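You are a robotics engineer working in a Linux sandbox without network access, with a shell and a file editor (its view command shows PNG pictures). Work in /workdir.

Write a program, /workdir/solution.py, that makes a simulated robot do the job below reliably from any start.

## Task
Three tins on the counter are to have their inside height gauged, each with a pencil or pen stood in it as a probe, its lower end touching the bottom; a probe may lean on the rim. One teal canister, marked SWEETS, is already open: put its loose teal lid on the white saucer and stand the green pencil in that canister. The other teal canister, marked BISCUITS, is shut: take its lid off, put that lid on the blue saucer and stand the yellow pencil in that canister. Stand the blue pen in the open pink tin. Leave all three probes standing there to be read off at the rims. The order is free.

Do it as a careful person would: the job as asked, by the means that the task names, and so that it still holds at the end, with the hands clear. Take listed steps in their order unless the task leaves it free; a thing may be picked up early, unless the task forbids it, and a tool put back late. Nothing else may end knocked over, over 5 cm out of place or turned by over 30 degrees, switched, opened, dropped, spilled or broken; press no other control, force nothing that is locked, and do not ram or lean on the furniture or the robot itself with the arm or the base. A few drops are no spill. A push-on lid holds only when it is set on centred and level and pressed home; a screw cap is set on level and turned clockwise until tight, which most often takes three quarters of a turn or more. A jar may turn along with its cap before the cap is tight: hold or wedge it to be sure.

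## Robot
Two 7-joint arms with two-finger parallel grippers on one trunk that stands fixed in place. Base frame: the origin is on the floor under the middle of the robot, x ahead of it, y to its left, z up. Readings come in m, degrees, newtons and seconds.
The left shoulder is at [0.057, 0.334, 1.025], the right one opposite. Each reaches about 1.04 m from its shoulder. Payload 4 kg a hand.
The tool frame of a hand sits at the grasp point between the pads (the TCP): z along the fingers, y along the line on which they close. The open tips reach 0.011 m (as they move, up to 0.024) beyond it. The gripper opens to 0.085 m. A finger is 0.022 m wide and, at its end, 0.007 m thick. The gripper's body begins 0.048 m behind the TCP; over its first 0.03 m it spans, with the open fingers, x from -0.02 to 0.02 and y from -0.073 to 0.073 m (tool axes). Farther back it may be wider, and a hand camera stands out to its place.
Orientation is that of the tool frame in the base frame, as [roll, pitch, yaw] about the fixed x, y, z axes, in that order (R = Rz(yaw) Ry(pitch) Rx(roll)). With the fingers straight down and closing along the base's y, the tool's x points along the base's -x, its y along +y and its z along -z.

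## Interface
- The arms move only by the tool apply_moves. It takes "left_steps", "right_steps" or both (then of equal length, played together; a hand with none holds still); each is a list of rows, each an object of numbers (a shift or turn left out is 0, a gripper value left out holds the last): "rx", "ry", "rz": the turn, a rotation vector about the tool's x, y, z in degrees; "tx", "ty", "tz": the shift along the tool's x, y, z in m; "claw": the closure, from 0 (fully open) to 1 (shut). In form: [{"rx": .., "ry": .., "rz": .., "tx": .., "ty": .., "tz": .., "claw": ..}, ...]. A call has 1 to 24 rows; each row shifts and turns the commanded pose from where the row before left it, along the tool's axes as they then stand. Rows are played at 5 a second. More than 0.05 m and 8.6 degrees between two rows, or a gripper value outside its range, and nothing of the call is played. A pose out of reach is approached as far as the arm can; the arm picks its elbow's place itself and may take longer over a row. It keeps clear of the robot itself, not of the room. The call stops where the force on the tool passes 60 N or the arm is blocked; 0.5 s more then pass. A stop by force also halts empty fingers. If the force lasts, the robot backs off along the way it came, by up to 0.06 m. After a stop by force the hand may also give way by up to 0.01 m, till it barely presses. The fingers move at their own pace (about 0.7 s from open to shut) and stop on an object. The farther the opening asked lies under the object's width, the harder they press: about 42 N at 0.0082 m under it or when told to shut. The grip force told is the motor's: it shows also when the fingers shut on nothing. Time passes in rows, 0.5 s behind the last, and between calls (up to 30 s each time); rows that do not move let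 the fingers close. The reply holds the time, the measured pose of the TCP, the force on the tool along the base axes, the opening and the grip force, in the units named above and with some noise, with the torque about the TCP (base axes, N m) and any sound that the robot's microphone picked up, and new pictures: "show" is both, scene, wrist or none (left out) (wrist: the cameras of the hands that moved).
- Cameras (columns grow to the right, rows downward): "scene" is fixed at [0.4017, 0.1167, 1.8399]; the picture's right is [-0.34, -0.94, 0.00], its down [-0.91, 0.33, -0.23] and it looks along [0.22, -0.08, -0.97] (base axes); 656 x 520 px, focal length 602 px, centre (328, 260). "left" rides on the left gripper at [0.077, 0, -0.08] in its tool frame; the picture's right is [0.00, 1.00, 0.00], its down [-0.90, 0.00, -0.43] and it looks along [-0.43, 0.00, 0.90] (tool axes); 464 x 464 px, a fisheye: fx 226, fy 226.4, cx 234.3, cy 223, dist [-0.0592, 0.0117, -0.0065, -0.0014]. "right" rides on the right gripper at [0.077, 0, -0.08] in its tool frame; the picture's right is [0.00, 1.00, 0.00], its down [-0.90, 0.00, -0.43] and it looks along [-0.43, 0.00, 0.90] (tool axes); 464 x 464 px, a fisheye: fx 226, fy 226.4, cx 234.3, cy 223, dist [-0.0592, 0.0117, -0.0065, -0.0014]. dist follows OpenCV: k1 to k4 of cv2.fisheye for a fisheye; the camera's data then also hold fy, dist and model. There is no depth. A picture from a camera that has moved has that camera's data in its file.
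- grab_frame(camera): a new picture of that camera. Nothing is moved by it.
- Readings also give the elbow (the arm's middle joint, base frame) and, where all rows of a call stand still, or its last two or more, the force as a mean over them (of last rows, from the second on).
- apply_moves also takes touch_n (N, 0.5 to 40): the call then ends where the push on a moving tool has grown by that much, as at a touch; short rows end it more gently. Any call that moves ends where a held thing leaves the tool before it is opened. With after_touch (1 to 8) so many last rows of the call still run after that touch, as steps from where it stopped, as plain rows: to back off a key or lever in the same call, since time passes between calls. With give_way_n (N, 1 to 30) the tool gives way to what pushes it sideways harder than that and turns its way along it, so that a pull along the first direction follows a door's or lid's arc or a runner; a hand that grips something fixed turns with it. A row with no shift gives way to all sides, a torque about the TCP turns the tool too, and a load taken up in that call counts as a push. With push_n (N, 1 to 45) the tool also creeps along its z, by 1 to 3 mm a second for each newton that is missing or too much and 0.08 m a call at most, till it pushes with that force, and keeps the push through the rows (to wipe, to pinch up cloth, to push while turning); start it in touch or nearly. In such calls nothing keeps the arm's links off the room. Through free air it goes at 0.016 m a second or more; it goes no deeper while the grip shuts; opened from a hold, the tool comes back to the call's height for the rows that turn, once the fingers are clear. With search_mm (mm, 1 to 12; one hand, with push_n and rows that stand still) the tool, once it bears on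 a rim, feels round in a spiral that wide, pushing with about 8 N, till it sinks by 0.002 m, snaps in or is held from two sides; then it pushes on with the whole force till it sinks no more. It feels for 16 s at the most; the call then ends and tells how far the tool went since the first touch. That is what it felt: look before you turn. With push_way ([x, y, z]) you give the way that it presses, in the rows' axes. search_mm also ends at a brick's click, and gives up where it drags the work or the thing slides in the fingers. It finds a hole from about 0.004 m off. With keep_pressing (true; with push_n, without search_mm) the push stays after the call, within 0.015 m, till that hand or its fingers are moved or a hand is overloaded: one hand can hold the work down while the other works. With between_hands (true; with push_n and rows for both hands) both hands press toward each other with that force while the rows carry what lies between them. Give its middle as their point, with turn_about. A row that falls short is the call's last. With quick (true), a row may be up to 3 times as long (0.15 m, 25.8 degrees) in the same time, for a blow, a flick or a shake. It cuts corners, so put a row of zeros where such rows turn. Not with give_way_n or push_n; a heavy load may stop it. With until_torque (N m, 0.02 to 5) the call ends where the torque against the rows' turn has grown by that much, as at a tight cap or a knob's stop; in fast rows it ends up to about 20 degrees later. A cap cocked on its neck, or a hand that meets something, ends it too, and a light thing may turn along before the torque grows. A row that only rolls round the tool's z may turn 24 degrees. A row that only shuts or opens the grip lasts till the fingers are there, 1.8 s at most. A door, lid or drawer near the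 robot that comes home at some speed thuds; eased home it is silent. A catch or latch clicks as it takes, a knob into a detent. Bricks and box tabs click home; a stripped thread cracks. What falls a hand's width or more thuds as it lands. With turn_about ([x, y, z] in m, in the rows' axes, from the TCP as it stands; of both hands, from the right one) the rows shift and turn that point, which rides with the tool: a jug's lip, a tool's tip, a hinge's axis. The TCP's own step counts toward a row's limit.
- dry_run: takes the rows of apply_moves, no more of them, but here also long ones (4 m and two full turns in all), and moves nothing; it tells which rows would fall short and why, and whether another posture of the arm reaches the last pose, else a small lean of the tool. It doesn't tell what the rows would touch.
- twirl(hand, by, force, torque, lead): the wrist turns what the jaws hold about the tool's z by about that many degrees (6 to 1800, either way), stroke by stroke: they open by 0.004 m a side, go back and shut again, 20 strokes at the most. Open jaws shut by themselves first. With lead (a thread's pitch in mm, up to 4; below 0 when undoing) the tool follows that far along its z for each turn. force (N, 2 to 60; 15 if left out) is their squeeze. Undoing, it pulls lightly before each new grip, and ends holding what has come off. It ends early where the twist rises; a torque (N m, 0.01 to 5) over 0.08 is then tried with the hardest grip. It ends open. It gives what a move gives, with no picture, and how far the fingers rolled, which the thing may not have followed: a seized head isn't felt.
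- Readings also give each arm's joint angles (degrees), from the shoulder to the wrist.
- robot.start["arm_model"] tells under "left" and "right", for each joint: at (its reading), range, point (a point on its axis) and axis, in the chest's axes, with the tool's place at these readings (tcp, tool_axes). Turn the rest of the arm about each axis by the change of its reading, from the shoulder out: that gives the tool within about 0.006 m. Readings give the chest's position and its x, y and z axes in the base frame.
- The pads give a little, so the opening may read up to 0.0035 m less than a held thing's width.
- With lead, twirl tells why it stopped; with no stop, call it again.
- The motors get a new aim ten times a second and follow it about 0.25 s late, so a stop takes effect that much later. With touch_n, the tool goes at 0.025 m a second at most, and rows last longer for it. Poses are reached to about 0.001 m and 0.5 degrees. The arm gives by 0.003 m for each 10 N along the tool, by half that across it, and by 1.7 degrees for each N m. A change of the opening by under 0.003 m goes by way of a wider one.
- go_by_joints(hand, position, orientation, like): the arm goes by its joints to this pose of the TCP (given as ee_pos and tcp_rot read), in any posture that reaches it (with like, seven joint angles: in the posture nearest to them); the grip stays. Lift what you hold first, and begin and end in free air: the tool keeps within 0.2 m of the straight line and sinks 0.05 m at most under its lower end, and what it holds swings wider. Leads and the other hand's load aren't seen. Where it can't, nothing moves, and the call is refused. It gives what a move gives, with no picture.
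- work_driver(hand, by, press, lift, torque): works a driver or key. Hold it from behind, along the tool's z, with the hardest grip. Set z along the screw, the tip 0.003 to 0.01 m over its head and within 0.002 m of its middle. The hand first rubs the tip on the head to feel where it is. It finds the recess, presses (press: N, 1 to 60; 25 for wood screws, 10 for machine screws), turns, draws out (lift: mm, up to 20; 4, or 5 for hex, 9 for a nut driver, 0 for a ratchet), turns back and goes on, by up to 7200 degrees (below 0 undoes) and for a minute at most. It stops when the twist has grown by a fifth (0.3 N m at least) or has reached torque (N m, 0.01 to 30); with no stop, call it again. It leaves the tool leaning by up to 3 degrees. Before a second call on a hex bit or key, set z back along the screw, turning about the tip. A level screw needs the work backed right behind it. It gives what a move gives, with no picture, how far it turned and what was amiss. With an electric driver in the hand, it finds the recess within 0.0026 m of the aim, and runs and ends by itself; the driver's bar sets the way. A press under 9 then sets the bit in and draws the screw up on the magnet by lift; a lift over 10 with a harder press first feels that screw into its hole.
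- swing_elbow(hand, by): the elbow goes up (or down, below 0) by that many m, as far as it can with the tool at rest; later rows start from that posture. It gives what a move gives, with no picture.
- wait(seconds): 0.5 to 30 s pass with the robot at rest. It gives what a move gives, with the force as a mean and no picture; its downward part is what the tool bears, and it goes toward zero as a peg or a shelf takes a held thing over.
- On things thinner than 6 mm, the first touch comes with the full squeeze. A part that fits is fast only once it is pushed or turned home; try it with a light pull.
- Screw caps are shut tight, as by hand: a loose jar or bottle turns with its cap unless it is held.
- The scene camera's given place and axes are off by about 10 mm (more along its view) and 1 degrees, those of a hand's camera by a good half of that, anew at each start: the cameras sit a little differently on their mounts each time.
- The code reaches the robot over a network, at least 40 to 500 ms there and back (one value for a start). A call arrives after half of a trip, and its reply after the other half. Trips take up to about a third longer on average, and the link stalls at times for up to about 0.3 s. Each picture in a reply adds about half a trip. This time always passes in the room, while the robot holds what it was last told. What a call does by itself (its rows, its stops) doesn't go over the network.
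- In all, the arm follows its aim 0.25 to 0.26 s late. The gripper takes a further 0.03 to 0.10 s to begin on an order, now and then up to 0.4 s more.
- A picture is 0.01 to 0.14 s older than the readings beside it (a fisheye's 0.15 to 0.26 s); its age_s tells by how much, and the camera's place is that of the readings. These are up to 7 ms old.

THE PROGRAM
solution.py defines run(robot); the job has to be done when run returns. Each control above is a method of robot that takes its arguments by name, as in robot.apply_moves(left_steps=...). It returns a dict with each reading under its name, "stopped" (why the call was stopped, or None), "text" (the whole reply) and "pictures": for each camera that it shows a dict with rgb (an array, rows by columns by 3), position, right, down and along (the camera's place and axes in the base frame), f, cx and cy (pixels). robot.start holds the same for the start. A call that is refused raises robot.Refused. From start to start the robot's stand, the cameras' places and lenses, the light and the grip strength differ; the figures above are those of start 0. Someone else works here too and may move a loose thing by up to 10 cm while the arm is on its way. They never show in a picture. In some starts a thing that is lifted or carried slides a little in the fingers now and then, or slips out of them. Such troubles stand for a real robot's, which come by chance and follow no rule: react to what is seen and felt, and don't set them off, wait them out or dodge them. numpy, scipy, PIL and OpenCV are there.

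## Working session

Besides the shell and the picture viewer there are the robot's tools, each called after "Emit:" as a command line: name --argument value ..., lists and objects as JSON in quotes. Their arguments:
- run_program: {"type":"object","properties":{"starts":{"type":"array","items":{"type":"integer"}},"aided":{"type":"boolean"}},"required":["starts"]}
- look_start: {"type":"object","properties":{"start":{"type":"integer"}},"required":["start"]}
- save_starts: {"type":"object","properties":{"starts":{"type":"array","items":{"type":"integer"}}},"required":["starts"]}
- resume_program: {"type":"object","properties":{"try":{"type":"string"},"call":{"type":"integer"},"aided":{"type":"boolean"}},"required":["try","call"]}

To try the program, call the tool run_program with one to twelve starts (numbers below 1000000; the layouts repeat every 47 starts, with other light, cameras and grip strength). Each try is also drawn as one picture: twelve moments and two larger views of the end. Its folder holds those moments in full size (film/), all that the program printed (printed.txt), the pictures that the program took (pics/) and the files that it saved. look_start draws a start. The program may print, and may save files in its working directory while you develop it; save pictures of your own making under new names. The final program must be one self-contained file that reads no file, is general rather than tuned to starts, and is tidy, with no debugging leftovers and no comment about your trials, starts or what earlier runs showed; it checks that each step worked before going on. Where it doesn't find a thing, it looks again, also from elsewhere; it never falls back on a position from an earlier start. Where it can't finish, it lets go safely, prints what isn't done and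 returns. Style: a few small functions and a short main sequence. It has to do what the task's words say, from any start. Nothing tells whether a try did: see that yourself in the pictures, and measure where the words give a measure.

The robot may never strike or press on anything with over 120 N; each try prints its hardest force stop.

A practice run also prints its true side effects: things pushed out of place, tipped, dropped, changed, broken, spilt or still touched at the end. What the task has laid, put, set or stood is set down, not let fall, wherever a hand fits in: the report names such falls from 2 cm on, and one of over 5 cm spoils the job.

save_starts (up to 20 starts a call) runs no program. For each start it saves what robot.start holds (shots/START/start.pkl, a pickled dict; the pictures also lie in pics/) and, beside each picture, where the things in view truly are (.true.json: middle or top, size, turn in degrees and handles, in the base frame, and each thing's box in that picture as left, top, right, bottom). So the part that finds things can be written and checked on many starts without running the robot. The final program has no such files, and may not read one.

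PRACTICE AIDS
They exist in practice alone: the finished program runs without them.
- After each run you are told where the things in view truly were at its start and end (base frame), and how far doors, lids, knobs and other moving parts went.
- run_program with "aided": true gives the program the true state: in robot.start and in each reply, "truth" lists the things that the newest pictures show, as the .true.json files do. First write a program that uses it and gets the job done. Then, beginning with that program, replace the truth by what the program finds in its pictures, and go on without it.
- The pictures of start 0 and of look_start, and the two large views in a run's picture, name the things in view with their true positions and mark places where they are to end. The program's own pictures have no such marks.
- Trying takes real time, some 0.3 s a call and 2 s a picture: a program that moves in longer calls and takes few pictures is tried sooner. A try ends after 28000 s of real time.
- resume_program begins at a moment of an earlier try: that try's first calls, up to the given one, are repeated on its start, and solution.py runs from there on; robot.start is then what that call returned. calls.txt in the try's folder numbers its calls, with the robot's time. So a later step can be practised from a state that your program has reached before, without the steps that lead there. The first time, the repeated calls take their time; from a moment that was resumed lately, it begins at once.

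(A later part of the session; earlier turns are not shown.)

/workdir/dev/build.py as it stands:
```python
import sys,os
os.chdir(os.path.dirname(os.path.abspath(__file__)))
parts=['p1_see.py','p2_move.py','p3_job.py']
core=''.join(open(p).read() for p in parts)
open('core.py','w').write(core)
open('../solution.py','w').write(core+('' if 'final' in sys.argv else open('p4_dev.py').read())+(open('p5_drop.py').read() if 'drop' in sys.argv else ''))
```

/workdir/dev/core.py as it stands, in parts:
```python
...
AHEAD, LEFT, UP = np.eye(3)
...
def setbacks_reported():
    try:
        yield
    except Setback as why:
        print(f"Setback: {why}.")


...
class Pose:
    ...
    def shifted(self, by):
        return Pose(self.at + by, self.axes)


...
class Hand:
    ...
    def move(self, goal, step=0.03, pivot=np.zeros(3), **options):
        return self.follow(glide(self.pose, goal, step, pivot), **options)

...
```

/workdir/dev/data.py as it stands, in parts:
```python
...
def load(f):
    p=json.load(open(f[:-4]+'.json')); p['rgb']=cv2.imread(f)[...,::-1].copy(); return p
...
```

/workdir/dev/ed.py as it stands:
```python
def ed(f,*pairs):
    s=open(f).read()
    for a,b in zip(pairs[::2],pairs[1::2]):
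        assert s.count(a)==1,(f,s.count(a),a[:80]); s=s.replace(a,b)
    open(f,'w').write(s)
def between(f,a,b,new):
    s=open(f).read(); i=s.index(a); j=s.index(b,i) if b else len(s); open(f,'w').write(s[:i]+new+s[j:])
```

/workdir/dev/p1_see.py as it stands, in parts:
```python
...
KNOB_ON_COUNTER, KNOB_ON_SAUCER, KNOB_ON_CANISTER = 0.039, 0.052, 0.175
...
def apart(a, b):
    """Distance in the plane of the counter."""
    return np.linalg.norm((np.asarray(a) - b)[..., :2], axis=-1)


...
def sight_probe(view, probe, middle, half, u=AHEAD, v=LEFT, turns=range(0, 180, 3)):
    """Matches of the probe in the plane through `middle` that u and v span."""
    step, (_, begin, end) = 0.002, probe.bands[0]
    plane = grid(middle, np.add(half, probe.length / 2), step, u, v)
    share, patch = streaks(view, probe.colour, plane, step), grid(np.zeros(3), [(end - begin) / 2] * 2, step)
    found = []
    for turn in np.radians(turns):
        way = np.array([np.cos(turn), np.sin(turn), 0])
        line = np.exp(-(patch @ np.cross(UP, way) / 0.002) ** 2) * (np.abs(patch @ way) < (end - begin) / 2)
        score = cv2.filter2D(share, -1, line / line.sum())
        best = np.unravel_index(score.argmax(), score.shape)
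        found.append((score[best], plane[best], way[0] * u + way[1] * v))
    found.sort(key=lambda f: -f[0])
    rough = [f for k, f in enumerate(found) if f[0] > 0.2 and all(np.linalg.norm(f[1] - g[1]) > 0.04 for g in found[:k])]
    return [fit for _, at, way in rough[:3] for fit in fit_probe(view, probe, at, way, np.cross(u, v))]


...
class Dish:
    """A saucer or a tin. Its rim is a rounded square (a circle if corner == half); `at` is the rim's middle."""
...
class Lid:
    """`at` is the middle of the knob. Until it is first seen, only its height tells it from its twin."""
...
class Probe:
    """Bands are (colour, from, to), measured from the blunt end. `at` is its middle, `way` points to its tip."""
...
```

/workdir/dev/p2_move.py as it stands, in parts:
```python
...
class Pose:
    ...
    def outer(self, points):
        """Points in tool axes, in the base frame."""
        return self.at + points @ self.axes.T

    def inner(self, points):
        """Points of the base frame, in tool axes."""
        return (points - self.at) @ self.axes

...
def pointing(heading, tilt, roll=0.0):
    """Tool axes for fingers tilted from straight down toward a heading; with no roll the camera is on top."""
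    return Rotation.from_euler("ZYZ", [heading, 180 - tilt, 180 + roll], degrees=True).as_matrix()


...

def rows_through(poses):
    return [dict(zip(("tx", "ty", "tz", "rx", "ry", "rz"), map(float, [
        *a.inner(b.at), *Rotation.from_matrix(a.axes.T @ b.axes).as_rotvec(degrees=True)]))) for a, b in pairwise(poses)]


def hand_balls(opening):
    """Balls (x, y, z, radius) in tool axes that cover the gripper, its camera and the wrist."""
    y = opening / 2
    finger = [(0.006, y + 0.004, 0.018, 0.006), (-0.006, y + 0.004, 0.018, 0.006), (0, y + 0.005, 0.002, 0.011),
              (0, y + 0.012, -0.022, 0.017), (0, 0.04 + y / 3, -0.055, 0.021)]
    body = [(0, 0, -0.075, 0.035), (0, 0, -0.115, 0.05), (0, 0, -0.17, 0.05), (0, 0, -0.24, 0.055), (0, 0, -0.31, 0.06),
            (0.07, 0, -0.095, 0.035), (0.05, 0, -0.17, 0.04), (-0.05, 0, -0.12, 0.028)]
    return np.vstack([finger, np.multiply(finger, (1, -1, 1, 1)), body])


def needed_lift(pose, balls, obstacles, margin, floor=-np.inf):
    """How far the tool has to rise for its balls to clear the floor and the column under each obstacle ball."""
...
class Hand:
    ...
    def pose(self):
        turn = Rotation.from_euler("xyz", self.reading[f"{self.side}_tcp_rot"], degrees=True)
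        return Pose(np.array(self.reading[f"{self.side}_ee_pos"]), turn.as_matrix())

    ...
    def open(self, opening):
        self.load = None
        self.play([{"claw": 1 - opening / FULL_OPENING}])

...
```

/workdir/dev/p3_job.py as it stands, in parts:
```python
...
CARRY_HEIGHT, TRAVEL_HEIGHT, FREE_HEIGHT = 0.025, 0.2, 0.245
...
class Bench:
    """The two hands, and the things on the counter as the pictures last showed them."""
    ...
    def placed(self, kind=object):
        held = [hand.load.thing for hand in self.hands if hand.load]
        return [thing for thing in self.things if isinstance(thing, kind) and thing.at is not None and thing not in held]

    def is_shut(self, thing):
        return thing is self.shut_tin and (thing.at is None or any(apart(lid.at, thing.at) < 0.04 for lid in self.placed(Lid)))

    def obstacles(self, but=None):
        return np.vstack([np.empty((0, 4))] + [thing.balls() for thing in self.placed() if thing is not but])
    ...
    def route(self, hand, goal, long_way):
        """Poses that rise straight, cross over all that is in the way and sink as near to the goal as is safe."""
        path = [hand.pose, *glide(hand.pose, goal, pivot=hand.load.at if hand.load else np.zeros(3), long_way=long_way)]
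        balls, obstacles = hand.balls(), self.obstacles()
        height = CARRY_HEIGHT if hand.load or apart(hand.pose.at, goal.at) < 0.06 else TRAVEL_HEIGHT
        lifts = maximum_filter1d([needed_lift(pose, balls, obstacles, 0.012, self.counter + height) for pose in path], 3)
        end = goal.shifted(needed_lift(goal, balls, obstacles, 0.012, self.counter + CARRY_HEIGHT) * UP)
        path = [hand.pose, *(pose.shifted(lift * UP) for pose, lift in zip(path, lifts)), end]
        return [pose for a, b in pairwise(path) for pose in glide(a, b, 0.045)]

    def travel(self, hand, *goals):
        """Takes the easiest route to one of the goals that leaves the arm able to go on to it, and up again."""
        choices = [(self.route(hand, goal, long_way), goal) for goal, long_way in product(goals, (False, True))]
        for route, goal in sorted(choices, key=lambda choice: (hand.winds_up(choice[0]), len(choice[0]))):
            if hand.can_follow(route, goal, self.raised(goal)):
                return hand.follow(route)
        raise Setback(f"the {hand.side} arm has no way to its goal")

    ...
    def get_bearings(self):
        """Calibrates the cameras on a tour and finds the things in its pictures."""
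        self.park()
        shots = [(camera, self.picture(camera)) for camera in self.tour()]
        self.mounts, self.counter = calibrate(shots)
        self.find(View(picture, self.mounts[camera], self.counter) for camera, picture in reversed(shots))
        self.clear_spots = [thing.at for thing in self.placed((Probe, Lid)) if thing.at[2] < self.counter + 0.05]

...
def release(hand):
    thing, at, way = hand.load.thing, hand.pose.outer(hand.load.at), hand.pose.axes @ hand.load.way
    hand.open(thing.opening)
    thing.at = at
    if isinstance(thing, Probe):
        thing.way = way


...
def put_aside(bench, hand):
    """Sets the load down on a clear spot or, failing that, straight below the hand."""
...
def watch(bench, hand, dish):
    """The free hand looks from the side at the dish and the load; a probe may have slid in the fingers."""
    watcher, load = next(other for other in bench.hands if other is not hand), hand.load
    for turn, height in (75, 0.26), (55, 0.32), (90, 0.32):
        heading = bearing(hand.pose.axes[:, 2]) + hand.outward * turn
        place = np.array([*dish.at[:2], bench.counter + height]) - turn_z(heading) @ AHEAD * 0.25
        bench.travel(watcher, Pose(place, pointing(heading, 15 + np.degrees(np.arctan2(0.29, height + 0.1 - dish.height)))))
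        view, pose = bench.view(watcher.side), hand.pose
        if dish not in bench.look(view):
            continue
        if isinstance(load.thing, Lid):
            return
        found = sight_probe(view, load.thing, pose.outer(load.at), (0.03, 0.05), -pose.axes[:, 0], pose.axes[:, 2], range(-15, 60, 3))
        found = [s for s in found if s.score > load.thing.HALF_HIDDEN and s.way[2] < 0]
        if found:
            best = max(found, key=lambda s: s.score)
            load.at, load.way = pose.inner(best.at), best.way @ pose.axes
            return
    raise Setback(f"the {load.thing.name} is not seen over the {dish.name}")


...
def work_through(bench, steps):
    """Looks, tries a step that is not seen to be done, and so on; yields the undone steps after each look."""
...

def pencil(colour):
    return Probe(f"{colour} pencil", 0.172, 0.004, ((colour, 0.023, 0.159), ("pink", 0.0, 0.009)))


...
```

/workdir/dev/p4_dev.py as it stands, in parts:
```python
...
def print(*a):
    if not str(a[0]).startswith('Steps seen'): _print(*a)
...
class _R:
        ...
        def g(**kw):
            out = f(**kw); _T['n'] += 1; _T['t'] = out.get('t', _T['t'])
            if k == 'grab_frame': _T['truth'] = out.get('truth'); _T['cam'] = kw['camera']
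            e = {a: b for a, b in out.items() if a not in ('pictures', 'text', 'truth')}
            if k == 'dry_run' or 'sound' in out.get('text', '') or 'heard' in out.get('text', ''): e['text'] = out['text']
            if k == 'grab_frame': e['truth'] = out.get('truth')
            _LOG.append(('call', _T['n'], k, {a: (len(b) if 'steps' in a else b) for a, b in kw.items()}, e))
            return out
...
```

```bash
cd /workdir/dev; cat > e8.py <<'EOF'
from ed import *
ed('p1_see.py',
'''    rough = [f for k, f in enumerate(found) if f[0] > 0.2 and all(np.linalg.norm(f[1] - g[1]) > 0.04 for g in found[:k])]
    return [fit for _, at, way in rough[:3] for fit''','''    rough = [(at, way) for k, (score, at, way) in enumerate(found)
             if score > 0.2 and all(np.linalg.norm(at - better) > 0.04 for _, better, _ in found[:k])]
    return [fit for at, way in rough[:3] for fit''')
between('p2_move.py','def rows_through','def hand_balls','''def rows_through(poses):
    moves = [[*a.inner(b.at), *Rotation.from_matrix(a.axes.T @ b.axes).as_rotvec(degrees=True)]
             for a, b in pairwise(poses)]
    return [dict(zip(("tx", "ty", "tz", "rx", "ry", "rz"), map(float, move))) for move in moves]


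''')
ed('p3_job.py',
'''        return [thing for thing in self.things if isinstance(thing, kind) and thing.at is not None and thing not in held]
''','''        return [thing for thing in self.things
                if isinstance(thing, kind) and thing.at is not None and thing not in held]
''',
'''        return thing is self.shut_tin and (thing.at is None or any(apart(lid.at, thing.at) < 0.04 for lid in self.placed(Lid)))
''','''        return thing is self.shut_tin and (
            thing.at is None or any(apart(lid.at, thing.at) < 0.04 for lid in self.placed(Lid)))
''',
'''        height = CARRY_HEIGHT if hand.load or apart(hand.pose.at, goal.at) < 0.06 else TRAVEL_HEIGHT
        lifts = maximum_filter1d([needed_lift(pose, balls, obstacles, 0.012, self.counter + height) for pose in path], 3)
''','''        floor = self.counter + (CARRY_HEIGHT if hand.load or apart(hand.pose.at, goal.at) < 0.06 else TRAVEL_HEIGHT)
        lifts = maximum_filter1d([needed_lift(pose, balls, obstacles, 0.012, floor) for pose in path], 3)
''',
'''        bench.travel(watcher, Pose(place, pointing(heading, 15 + np.degrees(np.arctan2(0.29, height + 0.1 - dish.height)))))
''','''        tilt = 15 + np.degrees(np.arctan2(0.29, height + 0.1 - dish.height))
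        bench.travel(watcher, Pose(place, pointing(heading, tilt)))
''',
'''        found = sight_probe(view, load.thing, pose.outer(load.at), (0.03, 0.05), -pose.axes[:, 0], pose.axes[:, 2], range(-15, 60, 3))
''','''        found = sight_probe(view, load.thing, pose.outer(load.at), (0.03, 0.05),
                            u=-pose.axes[:, 0], v=pose.axes[:, 2], turns=range(-15, 60, 3))
''')
between('p3_job.py','def pencil','','''def job():
    """The steps, each as (way of placing, thing, dish), and the canister that is shut."""
    white, blue = (Dish(f"{colour} saucer", colour, 0.0745, 0.0745, 0.019) for colour in ("white", "blue"))
    sweets, biscuits = (Dish(f"{mark} canister", "teal", 0.047, 0.047, 0.15) for mark in ("SWEETS", "BISCUITS"))
    pink_tin = Dish("pink tin", "pink", 0.0355, 0.012, 0.113)
    green, yellow = (Probe(f"{colour} pencil", 0.172, 0.004, ((colour, 0.023, 0.159), ("pink", 0.0, 0.009)))
                     for colour in ("green", "yellow"))
    pen = Probe("blue pen", 0.142, 0.005, (("blue", 0.008, 0.091), ("dark", 0.091, 0.124)))
    steps = [(put_lid, Lid("SWEETS lid", KNOB_ON_COUNTER), white),
             (put_lid, Lid("BISCUITS lid", KNOB_ON_CANISTER), blue),
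             (stand_probe, pen, pink_tin),
             (stand_probe, green, sweets),
             (stand_probe, yellow, biscuits)]
    return steps, biscuits


def run(robot):
    steps, shut_tin = job()
    bench = Bench(robot, [dish for *_, dish in steps] + [thing for _, thing, _ in steps], shut_tin)
    undone = steps
    try:
        bench.get_bearings()
        for undone in work_through(bench, steps):
            print(f"Steps seen to be done: {len(steps) - len(undone)} of {len(steps)}.")
    except (Setback, robot.Refused) as why:
        print(f"Giving up: {why}.")
    for _, thing, dish in undone:
        print(f"Not done: the {thing.name} to the {dish.name}.")
''')
EOF
python3 e8.py; python3 build.py final; awk 'length>120{print FILENAME": "FNR": "length": "$0}' ../solution.py; python3 - <<'EOF'
import ast,collections,re
src=open('/workdir/solution.py').read(); t=ast.parse(src)
names=collections.Counter(re.findall(r'[A-Za-z_]\w*',src))
defs=set()
for n in ast.walk(t):
    if isinstance(n,(ast.FunctionDef,ast.ClassDef)): defs.add(n.name)
    elif isinstance(n,ast.Name) and isinstance(n.ctx,ast.Store): defs.add(n.id)
    elif isinstance(n,ast.alias): defs.add(n.asname or n.name)
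    elif isinstance(n,ast.arg): defs.add(n.arg)
print([d for d in defs if names[d]<2])
for f in ast.walk(t):
    if isinstance(f,ast.FunctionDef):
        used={n.id for n in ast.walk(f) if isinstance(n,ast.Name) and isinstance(n.ctx,ast.Load)}
        un=[a.arg for a in f.args.args if a.arg not in used and a.arg!='self']+[n.id for n in ast.walk(f) if isinstance(n,ast.Name) and isinstance(n.ctx,ast.Store) and n.id not in used and n.id!='_']
        if un: print(f.name,un)
import sys; sys.path.insert(0,'/workdir'); import solution; print(solution.job()[1])
EOF
sed -n '/^# -* taking and setting down/,$p' ../solution.py
```

```text
['run']
seats ['bench']
stances ['bench']
Dish(name='BISCUITS canister', colour='teal', half=0.047, corner=0.047, height=0.15, at=None)
# ---------------------------------------------------------------- taking and setting down

TURNS = 0, 20, -20, 40, -40, 60, -60
KNOB_IN_HAND = np.array([0, 0, 0.014])
HOVERS = (0, 0, 0.07), (-0.03, 0.05, 0.11), (-0.03, -0.05, 0.11)


def first_free(bench, hand, poses, opening, but):
    """The first of the poses in reach that has room for the hand, ample or else scant."""
    balls, obstacles = hand_balls(opening), bench.obstacles(but)
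    poses = [pose for pose in poses if hand.reaches(pose) and hand.reaches(bench.raised(pose))]
    return next((pose for margin, pose in product((0.004, -0.001), poses)
                 if needed_lift(pose, balls, obstacles, margin) == 0), None)


def grips(hand, thing):
    """Poses to take the thing in, the best first: a lid by its knob, a probe by its blunt end, else anywhere."""
    if isinstance(thing, Lid):
        for tilt, turn in product((30, 45, 15), TURNS):
            yield aimed(pointing(hand.heading(thing.at) + turn, tilt), KNOB_IN_HAND, thing.at)
        return
    at_end = [(0.009 - thing.length / 2, tilt, 180) for tilt in (15, 22, 8)]
    elsewhere = product(sorted(np.linspace(-0.4, 0.4, 9) * thing.length, key=abs), (0, 15, -15, 30, -30), (0, 180))
    for along, tilt, roll in chain(at_end, elsewhere):
        axes = pointing(bearing(thing.way), tilt, roll)
        corner = min(FINGERTIP_CORNERS, key=lambda c: axes[2] @ c)
        for aside in 0, 0.004, -0.004:
            yield aimed(axes, corner + aside * LEFT, thing.at + along * thing.way - thing.radius * UP)


def best_grip(bench, hand, thing):
    return first_free(bench, hand, grips(hand, thing), thing.opening, thing)


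def fit_to_stand(probe, at, way):
    """Whether a probe that lies so in tool axes sticks out far enough, and slantwise, to reach a tin's bottom."""
    return way[0] < -0.7 and way[2] > 0.05 and (at - FINGERTIP_CORNERS[0]) @ way > probe.length / 2 - 0.022


def choose_hand(bench, thing, dish):
    """The hand with the more useful grip, else the one nearer to the dish; they swap where one keeps missing."""
    def drawbacks(hand):
        grip = best_grip(bench, hand, thing)
        fit = grip and (isinstance(thing, Lid) or fit_to_stand(thing, grip.inner(thing.at), thing.way @ grip.axes))
        return not grip, bench.misses[hand, thing] // 2, not fit, apart(hand.shoulder, dish.at)
    return min(bench.hands, key=drawbacks)


def approach(bench, hand, thing):
    """Hovers over the thing until a fresh picture agrees with the aim; gives the grip."""
    hovers, grip = list(HOVERS), best_grip(bench, hand, thing)
    for _ in range(5):
        if not (grip and hovers):
            break
        bench.travel(hand, grip.shifted(hovers[0]))
        if thing not in bench.look(bench.view(hand.side)):
            hovers.pop(0)
            continue
        aim, grip = grip, best_grip(bench, hand, thing)
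        if grip and apart(aim.at, grip.at) < 0.015:
            return grip
    raise Setback(f"the {hand.side} hand finds no grip on the {thing.name}")


def pick_up(bench, hand, thing):
    bench.misses[hand, thing] += 1
    grip = approach(bench, hand, thing)
    hand.open(thing.opening)
    bench.travel(hand, grip)
    if hand.touch_down(grip, 0.008 if isinstance(thing, Probe) else 0) > 0.007:
        raise Setback(f"the fingers met something over the {thing.name}")
    if hand.reading["stopped"]:
        hand.move(hand.pose.shifted(0.001 * UP))
    hand.take(thing)
    bench.misses.clear()
    hand.move(hand.pose.shifted(0.02 * UP), 0.006)


def release(hand):
    thing, at, way = hand.load.thing, hand.pose.outer(hand.load.at), hand.pose.axes @ hand.load.way
    hand.open(thing.opening)
    thing.at = at
    if isinstance(thing, Probe):
        thing.way = way


def rests(bench, load, share):
    """Poses that set the load on spots known to be counter, the roomiest first, a probe turned ahead by this share."""
    thing, obstacles = load.thing, bench.obstacles()
    height, askew = (thing.radius, bearing(thing.way)) if isinstance(thing, Probe) else (KNOB_ON_COUNTER, 0)
    turn = turn_z(-share * askew)

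    def room(spot):
        balls = spot + (thing.balls()[:, :3] - thing.at) @ turn.T
        gap = np.min(apart(balls[:, None], obstacles[:, :3]) - obstacles[:, 3])
        return min(gap, 0.06) - 0.05 * apart(spot, thing.at)

    spots = [np.array([x + 0.01, y + aside, bench.counter + height])
             for x, y, _ in bench.clear_spots for aside in (0, 0.04, -0.04)]
    return [aimed(turn @ load.taken.axes, load.at, spot)
            for spot in sorted(spots, key=room, reverse=True) if room(spot) > 0.012]


def put_aside(bench, hand):
    """Sets the load down on a clear spot or, failing that, straight below the hand."""
    bench.park()
    for share in 1, 0.75, 0.5, 0.25, 0:
        if goal := first_free(bench, hand, rests(bench, hand.load, share), hand.load.thing.opening, None):
            with setbacks_reported():
                bench.travel(hand, goal)
                hand.touch_down(goal, 0.012)
                release(hand)
        if not hand.load:
            return
    hand.move(hand.pose.shifted((bench.counter - hand.pose.at[2]) * UP), 0.003, touch_n=3)
    release(hand)


def watch(bench, hand, dish):
    """The free hand looks from the side at the dish and the load; a probe may have slid in the fingers."""
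    watcher, load = next(other for other in bench.hands if other is not hand), hand.load
    for turn, height in (75, 0.26), (55, 0.32), (90, 0.32):
        heading = bearing(hand.pose.axes[:, 2]) + hand.outward * turn
        place = np.array([*dish.at[:2], bench.counter + height]) - turn_z(heading) @ AHEAD * 0.25
        tilt = 15 + np.degrees(np.arctan2(0.29, height + 0.1 - dish.height))
        bench.travel(watcher, Pose(place, pointing(heading, tilt)))
        view, pose = bench.view(watcher.side), hand.pose
        if dish not in bench.look(view):
            continue
        if isinstance(load.thing, Lid):
            return
        found = sight_probe(view, load.thing, pose.outer(load.at), (0.03, 0.05),
                            u=-pose.axes[:, 0], v=pose.axes[:, 2], turns=range(-15, 60, 3))
        found = [s for s in found if s.score > load.thing.HALF_HIDDEN and s.way[2] < 0]
        if found:
            best = max(found, key=lambda s: s.score)
            load.at, load.way = pose.inner(best.at), best.way @ pose.axes
            return
    raise Setback(f"the {load.thing.name} is not seen over the {dish.name}")


def line_up(bench, hand, dish, goals):
    """Brings the load over the dish until the free hand's picture agrees with the aim; gives the goal."""
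    agreed = False
    for _ in range(5):
        goal = first_free(bench, hand, goals(bench, hand, dish), hand.width, dish)
        if goal is None:
            break
        bench.travel(hand, goal)
        if agreed:
            return goal
        aim = dish.at
        watch(bench, hand, dish)
        agreed = apart(aim, dish.at) < 0.015
    raise Setback(f"the {hand.side} hand cannot bring the {hand.load.thing.name} to the {dish.name}")


# ---------------------------------------------------------------- the steps

TRIES = 12


def seats(bench, hand, saucer):
    """Poses that rest the held lid, level, in the middle of the saucer."""
    load = hand.load
    for turn in TURNS:
        axes = turn_z(hand.heading(saucer.at) + turn - bearing(load.taken.axes[:, 2])) @ load.taken.axes
        yield aimed(axes, load.at, saucer.at + (KNOB_ON_SAUCER - saucer.height) * UP)


def put_lid(bench, hand, saucer):
    seat = line_up(bench, hand, saucer, seats)
    if abs(hand.touch_down(seat, 0.014)) > 0.012:
        raise Setback(f"the lid did not come to rest on the {saucer.name}")
    release(hand)
    hand.move(hand.pose.shifted(0.04 * UP), 0.01)


def stances(bench, hand, tin):
    """Poses that put the held probe's tip on the middle of the tin's bottom, leaning almost to the rim."""
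    load, probe, depth = hand.load, hand.load.thing, tin.height - TIN_FLOOR
    if fit_to_stand(probe, load.at, load.way):
        lean = np.arctan2(tin.half - probe.radius - 0.006, depth)
        for turn in TURNS:
            axes = pointing(hand.heading(tin.at) + turn, 90 - np.degrees(lean + np.arcsin(load.way[2])))
            yield aimed(axes, load.at + load.way * probe.length / 2, tin.at - depth * UP)


def stand_probe(bench, hand, tin):
    load, probe = hand.load, hand.load.thing
    stance = next(stances(bench, hand, tin), None)
    if stance is None:
        raise Setback(f"the {probe.name} has to be laid straight and taken by its end")
    upright = aimed(stance.axes, load.at, probe.at + probe.length / 2 * UP)
    bench.travel(hand, *(upright.shifted(aside * LEFT) for aside in (0, 0.03, -0.03)))
    bench.look(bench.view(hand.side))
    stance = line_up(bench, hand, tin, stances)
    if abs(hand.touch_down(stance, 0.032)) > 0.028:
        raise Setback(f"the {probe.name} did not come to the bottom of the {tin.name}")
    release(hand)
    probe.tin = tin
    hand.move(hand.pose.shifted(0.02 * UP - 0.03 * hand.pose.axes[:, 2]), 0.01)


def is_done(thing, dish):
    return thing.tin is dish if isinstance(thing, Probe) else apart(thing.at, dish.at) < 0.014


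def attempt(bench, place, thing, dish):
    """One try at a step; whatever is still held after a setback is set down."""
    hand = choose_hand(bench, thing, dish)
    with setbacks_reported():
        pick_up(bench, hand, thing)
        place(bench, hand, dish)
    if hand.load:
        with setbacks_reported():
            put_aside(bench, hand)


def work_through(bench, steps):
    """Looks, tries a step that is not seen to be done, and so on; yields the undone steps after each look."""
    tries = Counter()
    while True:
        missing = bench.survey()
        undone = [step for step in steps if missing.intersection(step) or not is_done(*step[1:])]
        yield undone
        possible = [step for step in undone
                    if tries[step] < TRIES and not missing.intersection(step) and not bench.is_shut(step[2])]
        if not possible:
            return
        step = min(possible, key=lambda step: tries[step] // 2)
        tries[step] += 1
        attempt(bench, *step)


def job():
    """The steps, each as (way of placing, thing, dish), and the canister that is shut."""
    white, blue = (Dish(f"{colour} saucer", colour, 0.0745, 0.0745, 0.019) for colour in ("white", "blue"))
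    sweets, biscuits = (Dish(f"{mark} canister", "teal", 0.047, 0.047, 0.15) for mark in ("SWEETS", "BISCUITS"))
    pink_tin = Dish("pink tin", "pink", 0.0355, 0.012, 0.113)
    green, yellow = (Probe(f"{colour} pencil", 0.172, 0.004, ((colour, 0.023, 0.159), ("pink", 0.0, 0.009)))
                     for colour in ("green", "yellow"))
    pen = Probe("blue pen", 0.142, 0.005, (("blue", 0.008, 0.091), ("dark", 0.091, 0.124)))
    steps = [(put_lid, Lid("SWEETS lid", KNOB_ON_COUNTER), white),
             (put_lid, Lid("BISCUITS lid", KNOB_ON_CANISTER), blue),
             (stand_probe, pen, pink_tin),
             (stand_probe, green, sweets),
             (stand_probe, yellow, biscuits)]
    return steps, biscuits


def run(robot):
    steps, shut_tin = job()
    bench = Bench(robot, [dish for *_, dish in steps] + [thing for _, thing, _ in steps], shut_tin)
    undone = steps
    try:
        bench.get_bearings()
        for undone in work_through(bench, steps):
            print(f"Steps seen to be done: {len(steps) - len(undone)} of {len(steps)}.")
    except (Setback, robot.Refused) as why:
        print(f"Giving up: {why}.")
    for _, thing, dish in undone:
        print(f"Not done: the {thing.name} to the {dish.name}.")
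```

```bash
cd /workdir/dev; cat > e9.py <<'EOF'
from ed import *
ed('p3_job.py',
'goals(bench, hand, dish)','goals(hand, dish)',
'def seats(bench, hand, saucer)','def seats(hand, saucer)',
'def stances(bench, hand, tin)','def stances(hand, tin)',
'next(stances(bench, hand, tin), None)','next(stances(hand, tin), None)',
'''def rests(bench''','''def set_down(bench, hand):
    """Lowers the load, if there is one, until it touches what is below, and lets go."""
    if hand.load:
        with setbacks_reported():
            hand.move(hand.pose.shifted((bench.counter - hand.pose.at[2]) * UP), 0.003, touch_n=3)
    if hand.load:
        release(hand)


def rests(bench''',
'''    hand.move(hand.pose.shifted((bench.counter - hand.pose.at[2]) * UP), 0.003, touch_n=3)
    release(hand)


def watch''','''    set_down(bench, hand)


def watch''',
'''        with setbacks_reported():
            put_aside(bench, hand)
''','''        put_aside(bench, hand)
''',
'''        print(f"Giving up: {why}.")
''','''        print(f"Giving up: {why}.")
        for hand in bench.hands:
            set_down(bench, hand)
''')
EOF
python3 e9.py; python3 build.py final; cp core.py core_v6.py; cd ..; python3 -c "import solution; print(len(open('solution.py').read().splitlines()))"; tail -22 solution.py
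```

```text
957
    steps = [(put_lid, Lid("SWEETS lid", KNOB_ON_COUNTER), white),
             (put_lid, Lid("BISCUITS lid", KNOB_ON_CANISTER), blue),
             (stand_probe, pen, pink_tin),
             (stand_probe, green, sweets),
             (stand_probe, yellow, biscuits)]
    return steps, biscuits


def run(robot):
    steps, shut_tin = job()
    bench = Bench(robot, [dish for *_, dish in steps] + [thing for _, thing, _ in steps], shut_tin)
    undone = steps
    try:
        bench.get_bearings()
        for undone in work_through(bench, steps):
            print(f"Steps seen to be done: {len(steps) - len(undone)} of {len(steps)}.")
    except (Setback, robot.Refused) as why:
        print(f"Giving up: {why}.")
        for hand in bench.hands:
            set_down(bench, hand)
    for _, thing, dish in undone:
        print(f"Not done: the {thing.name} to the {dish.name}.")
```

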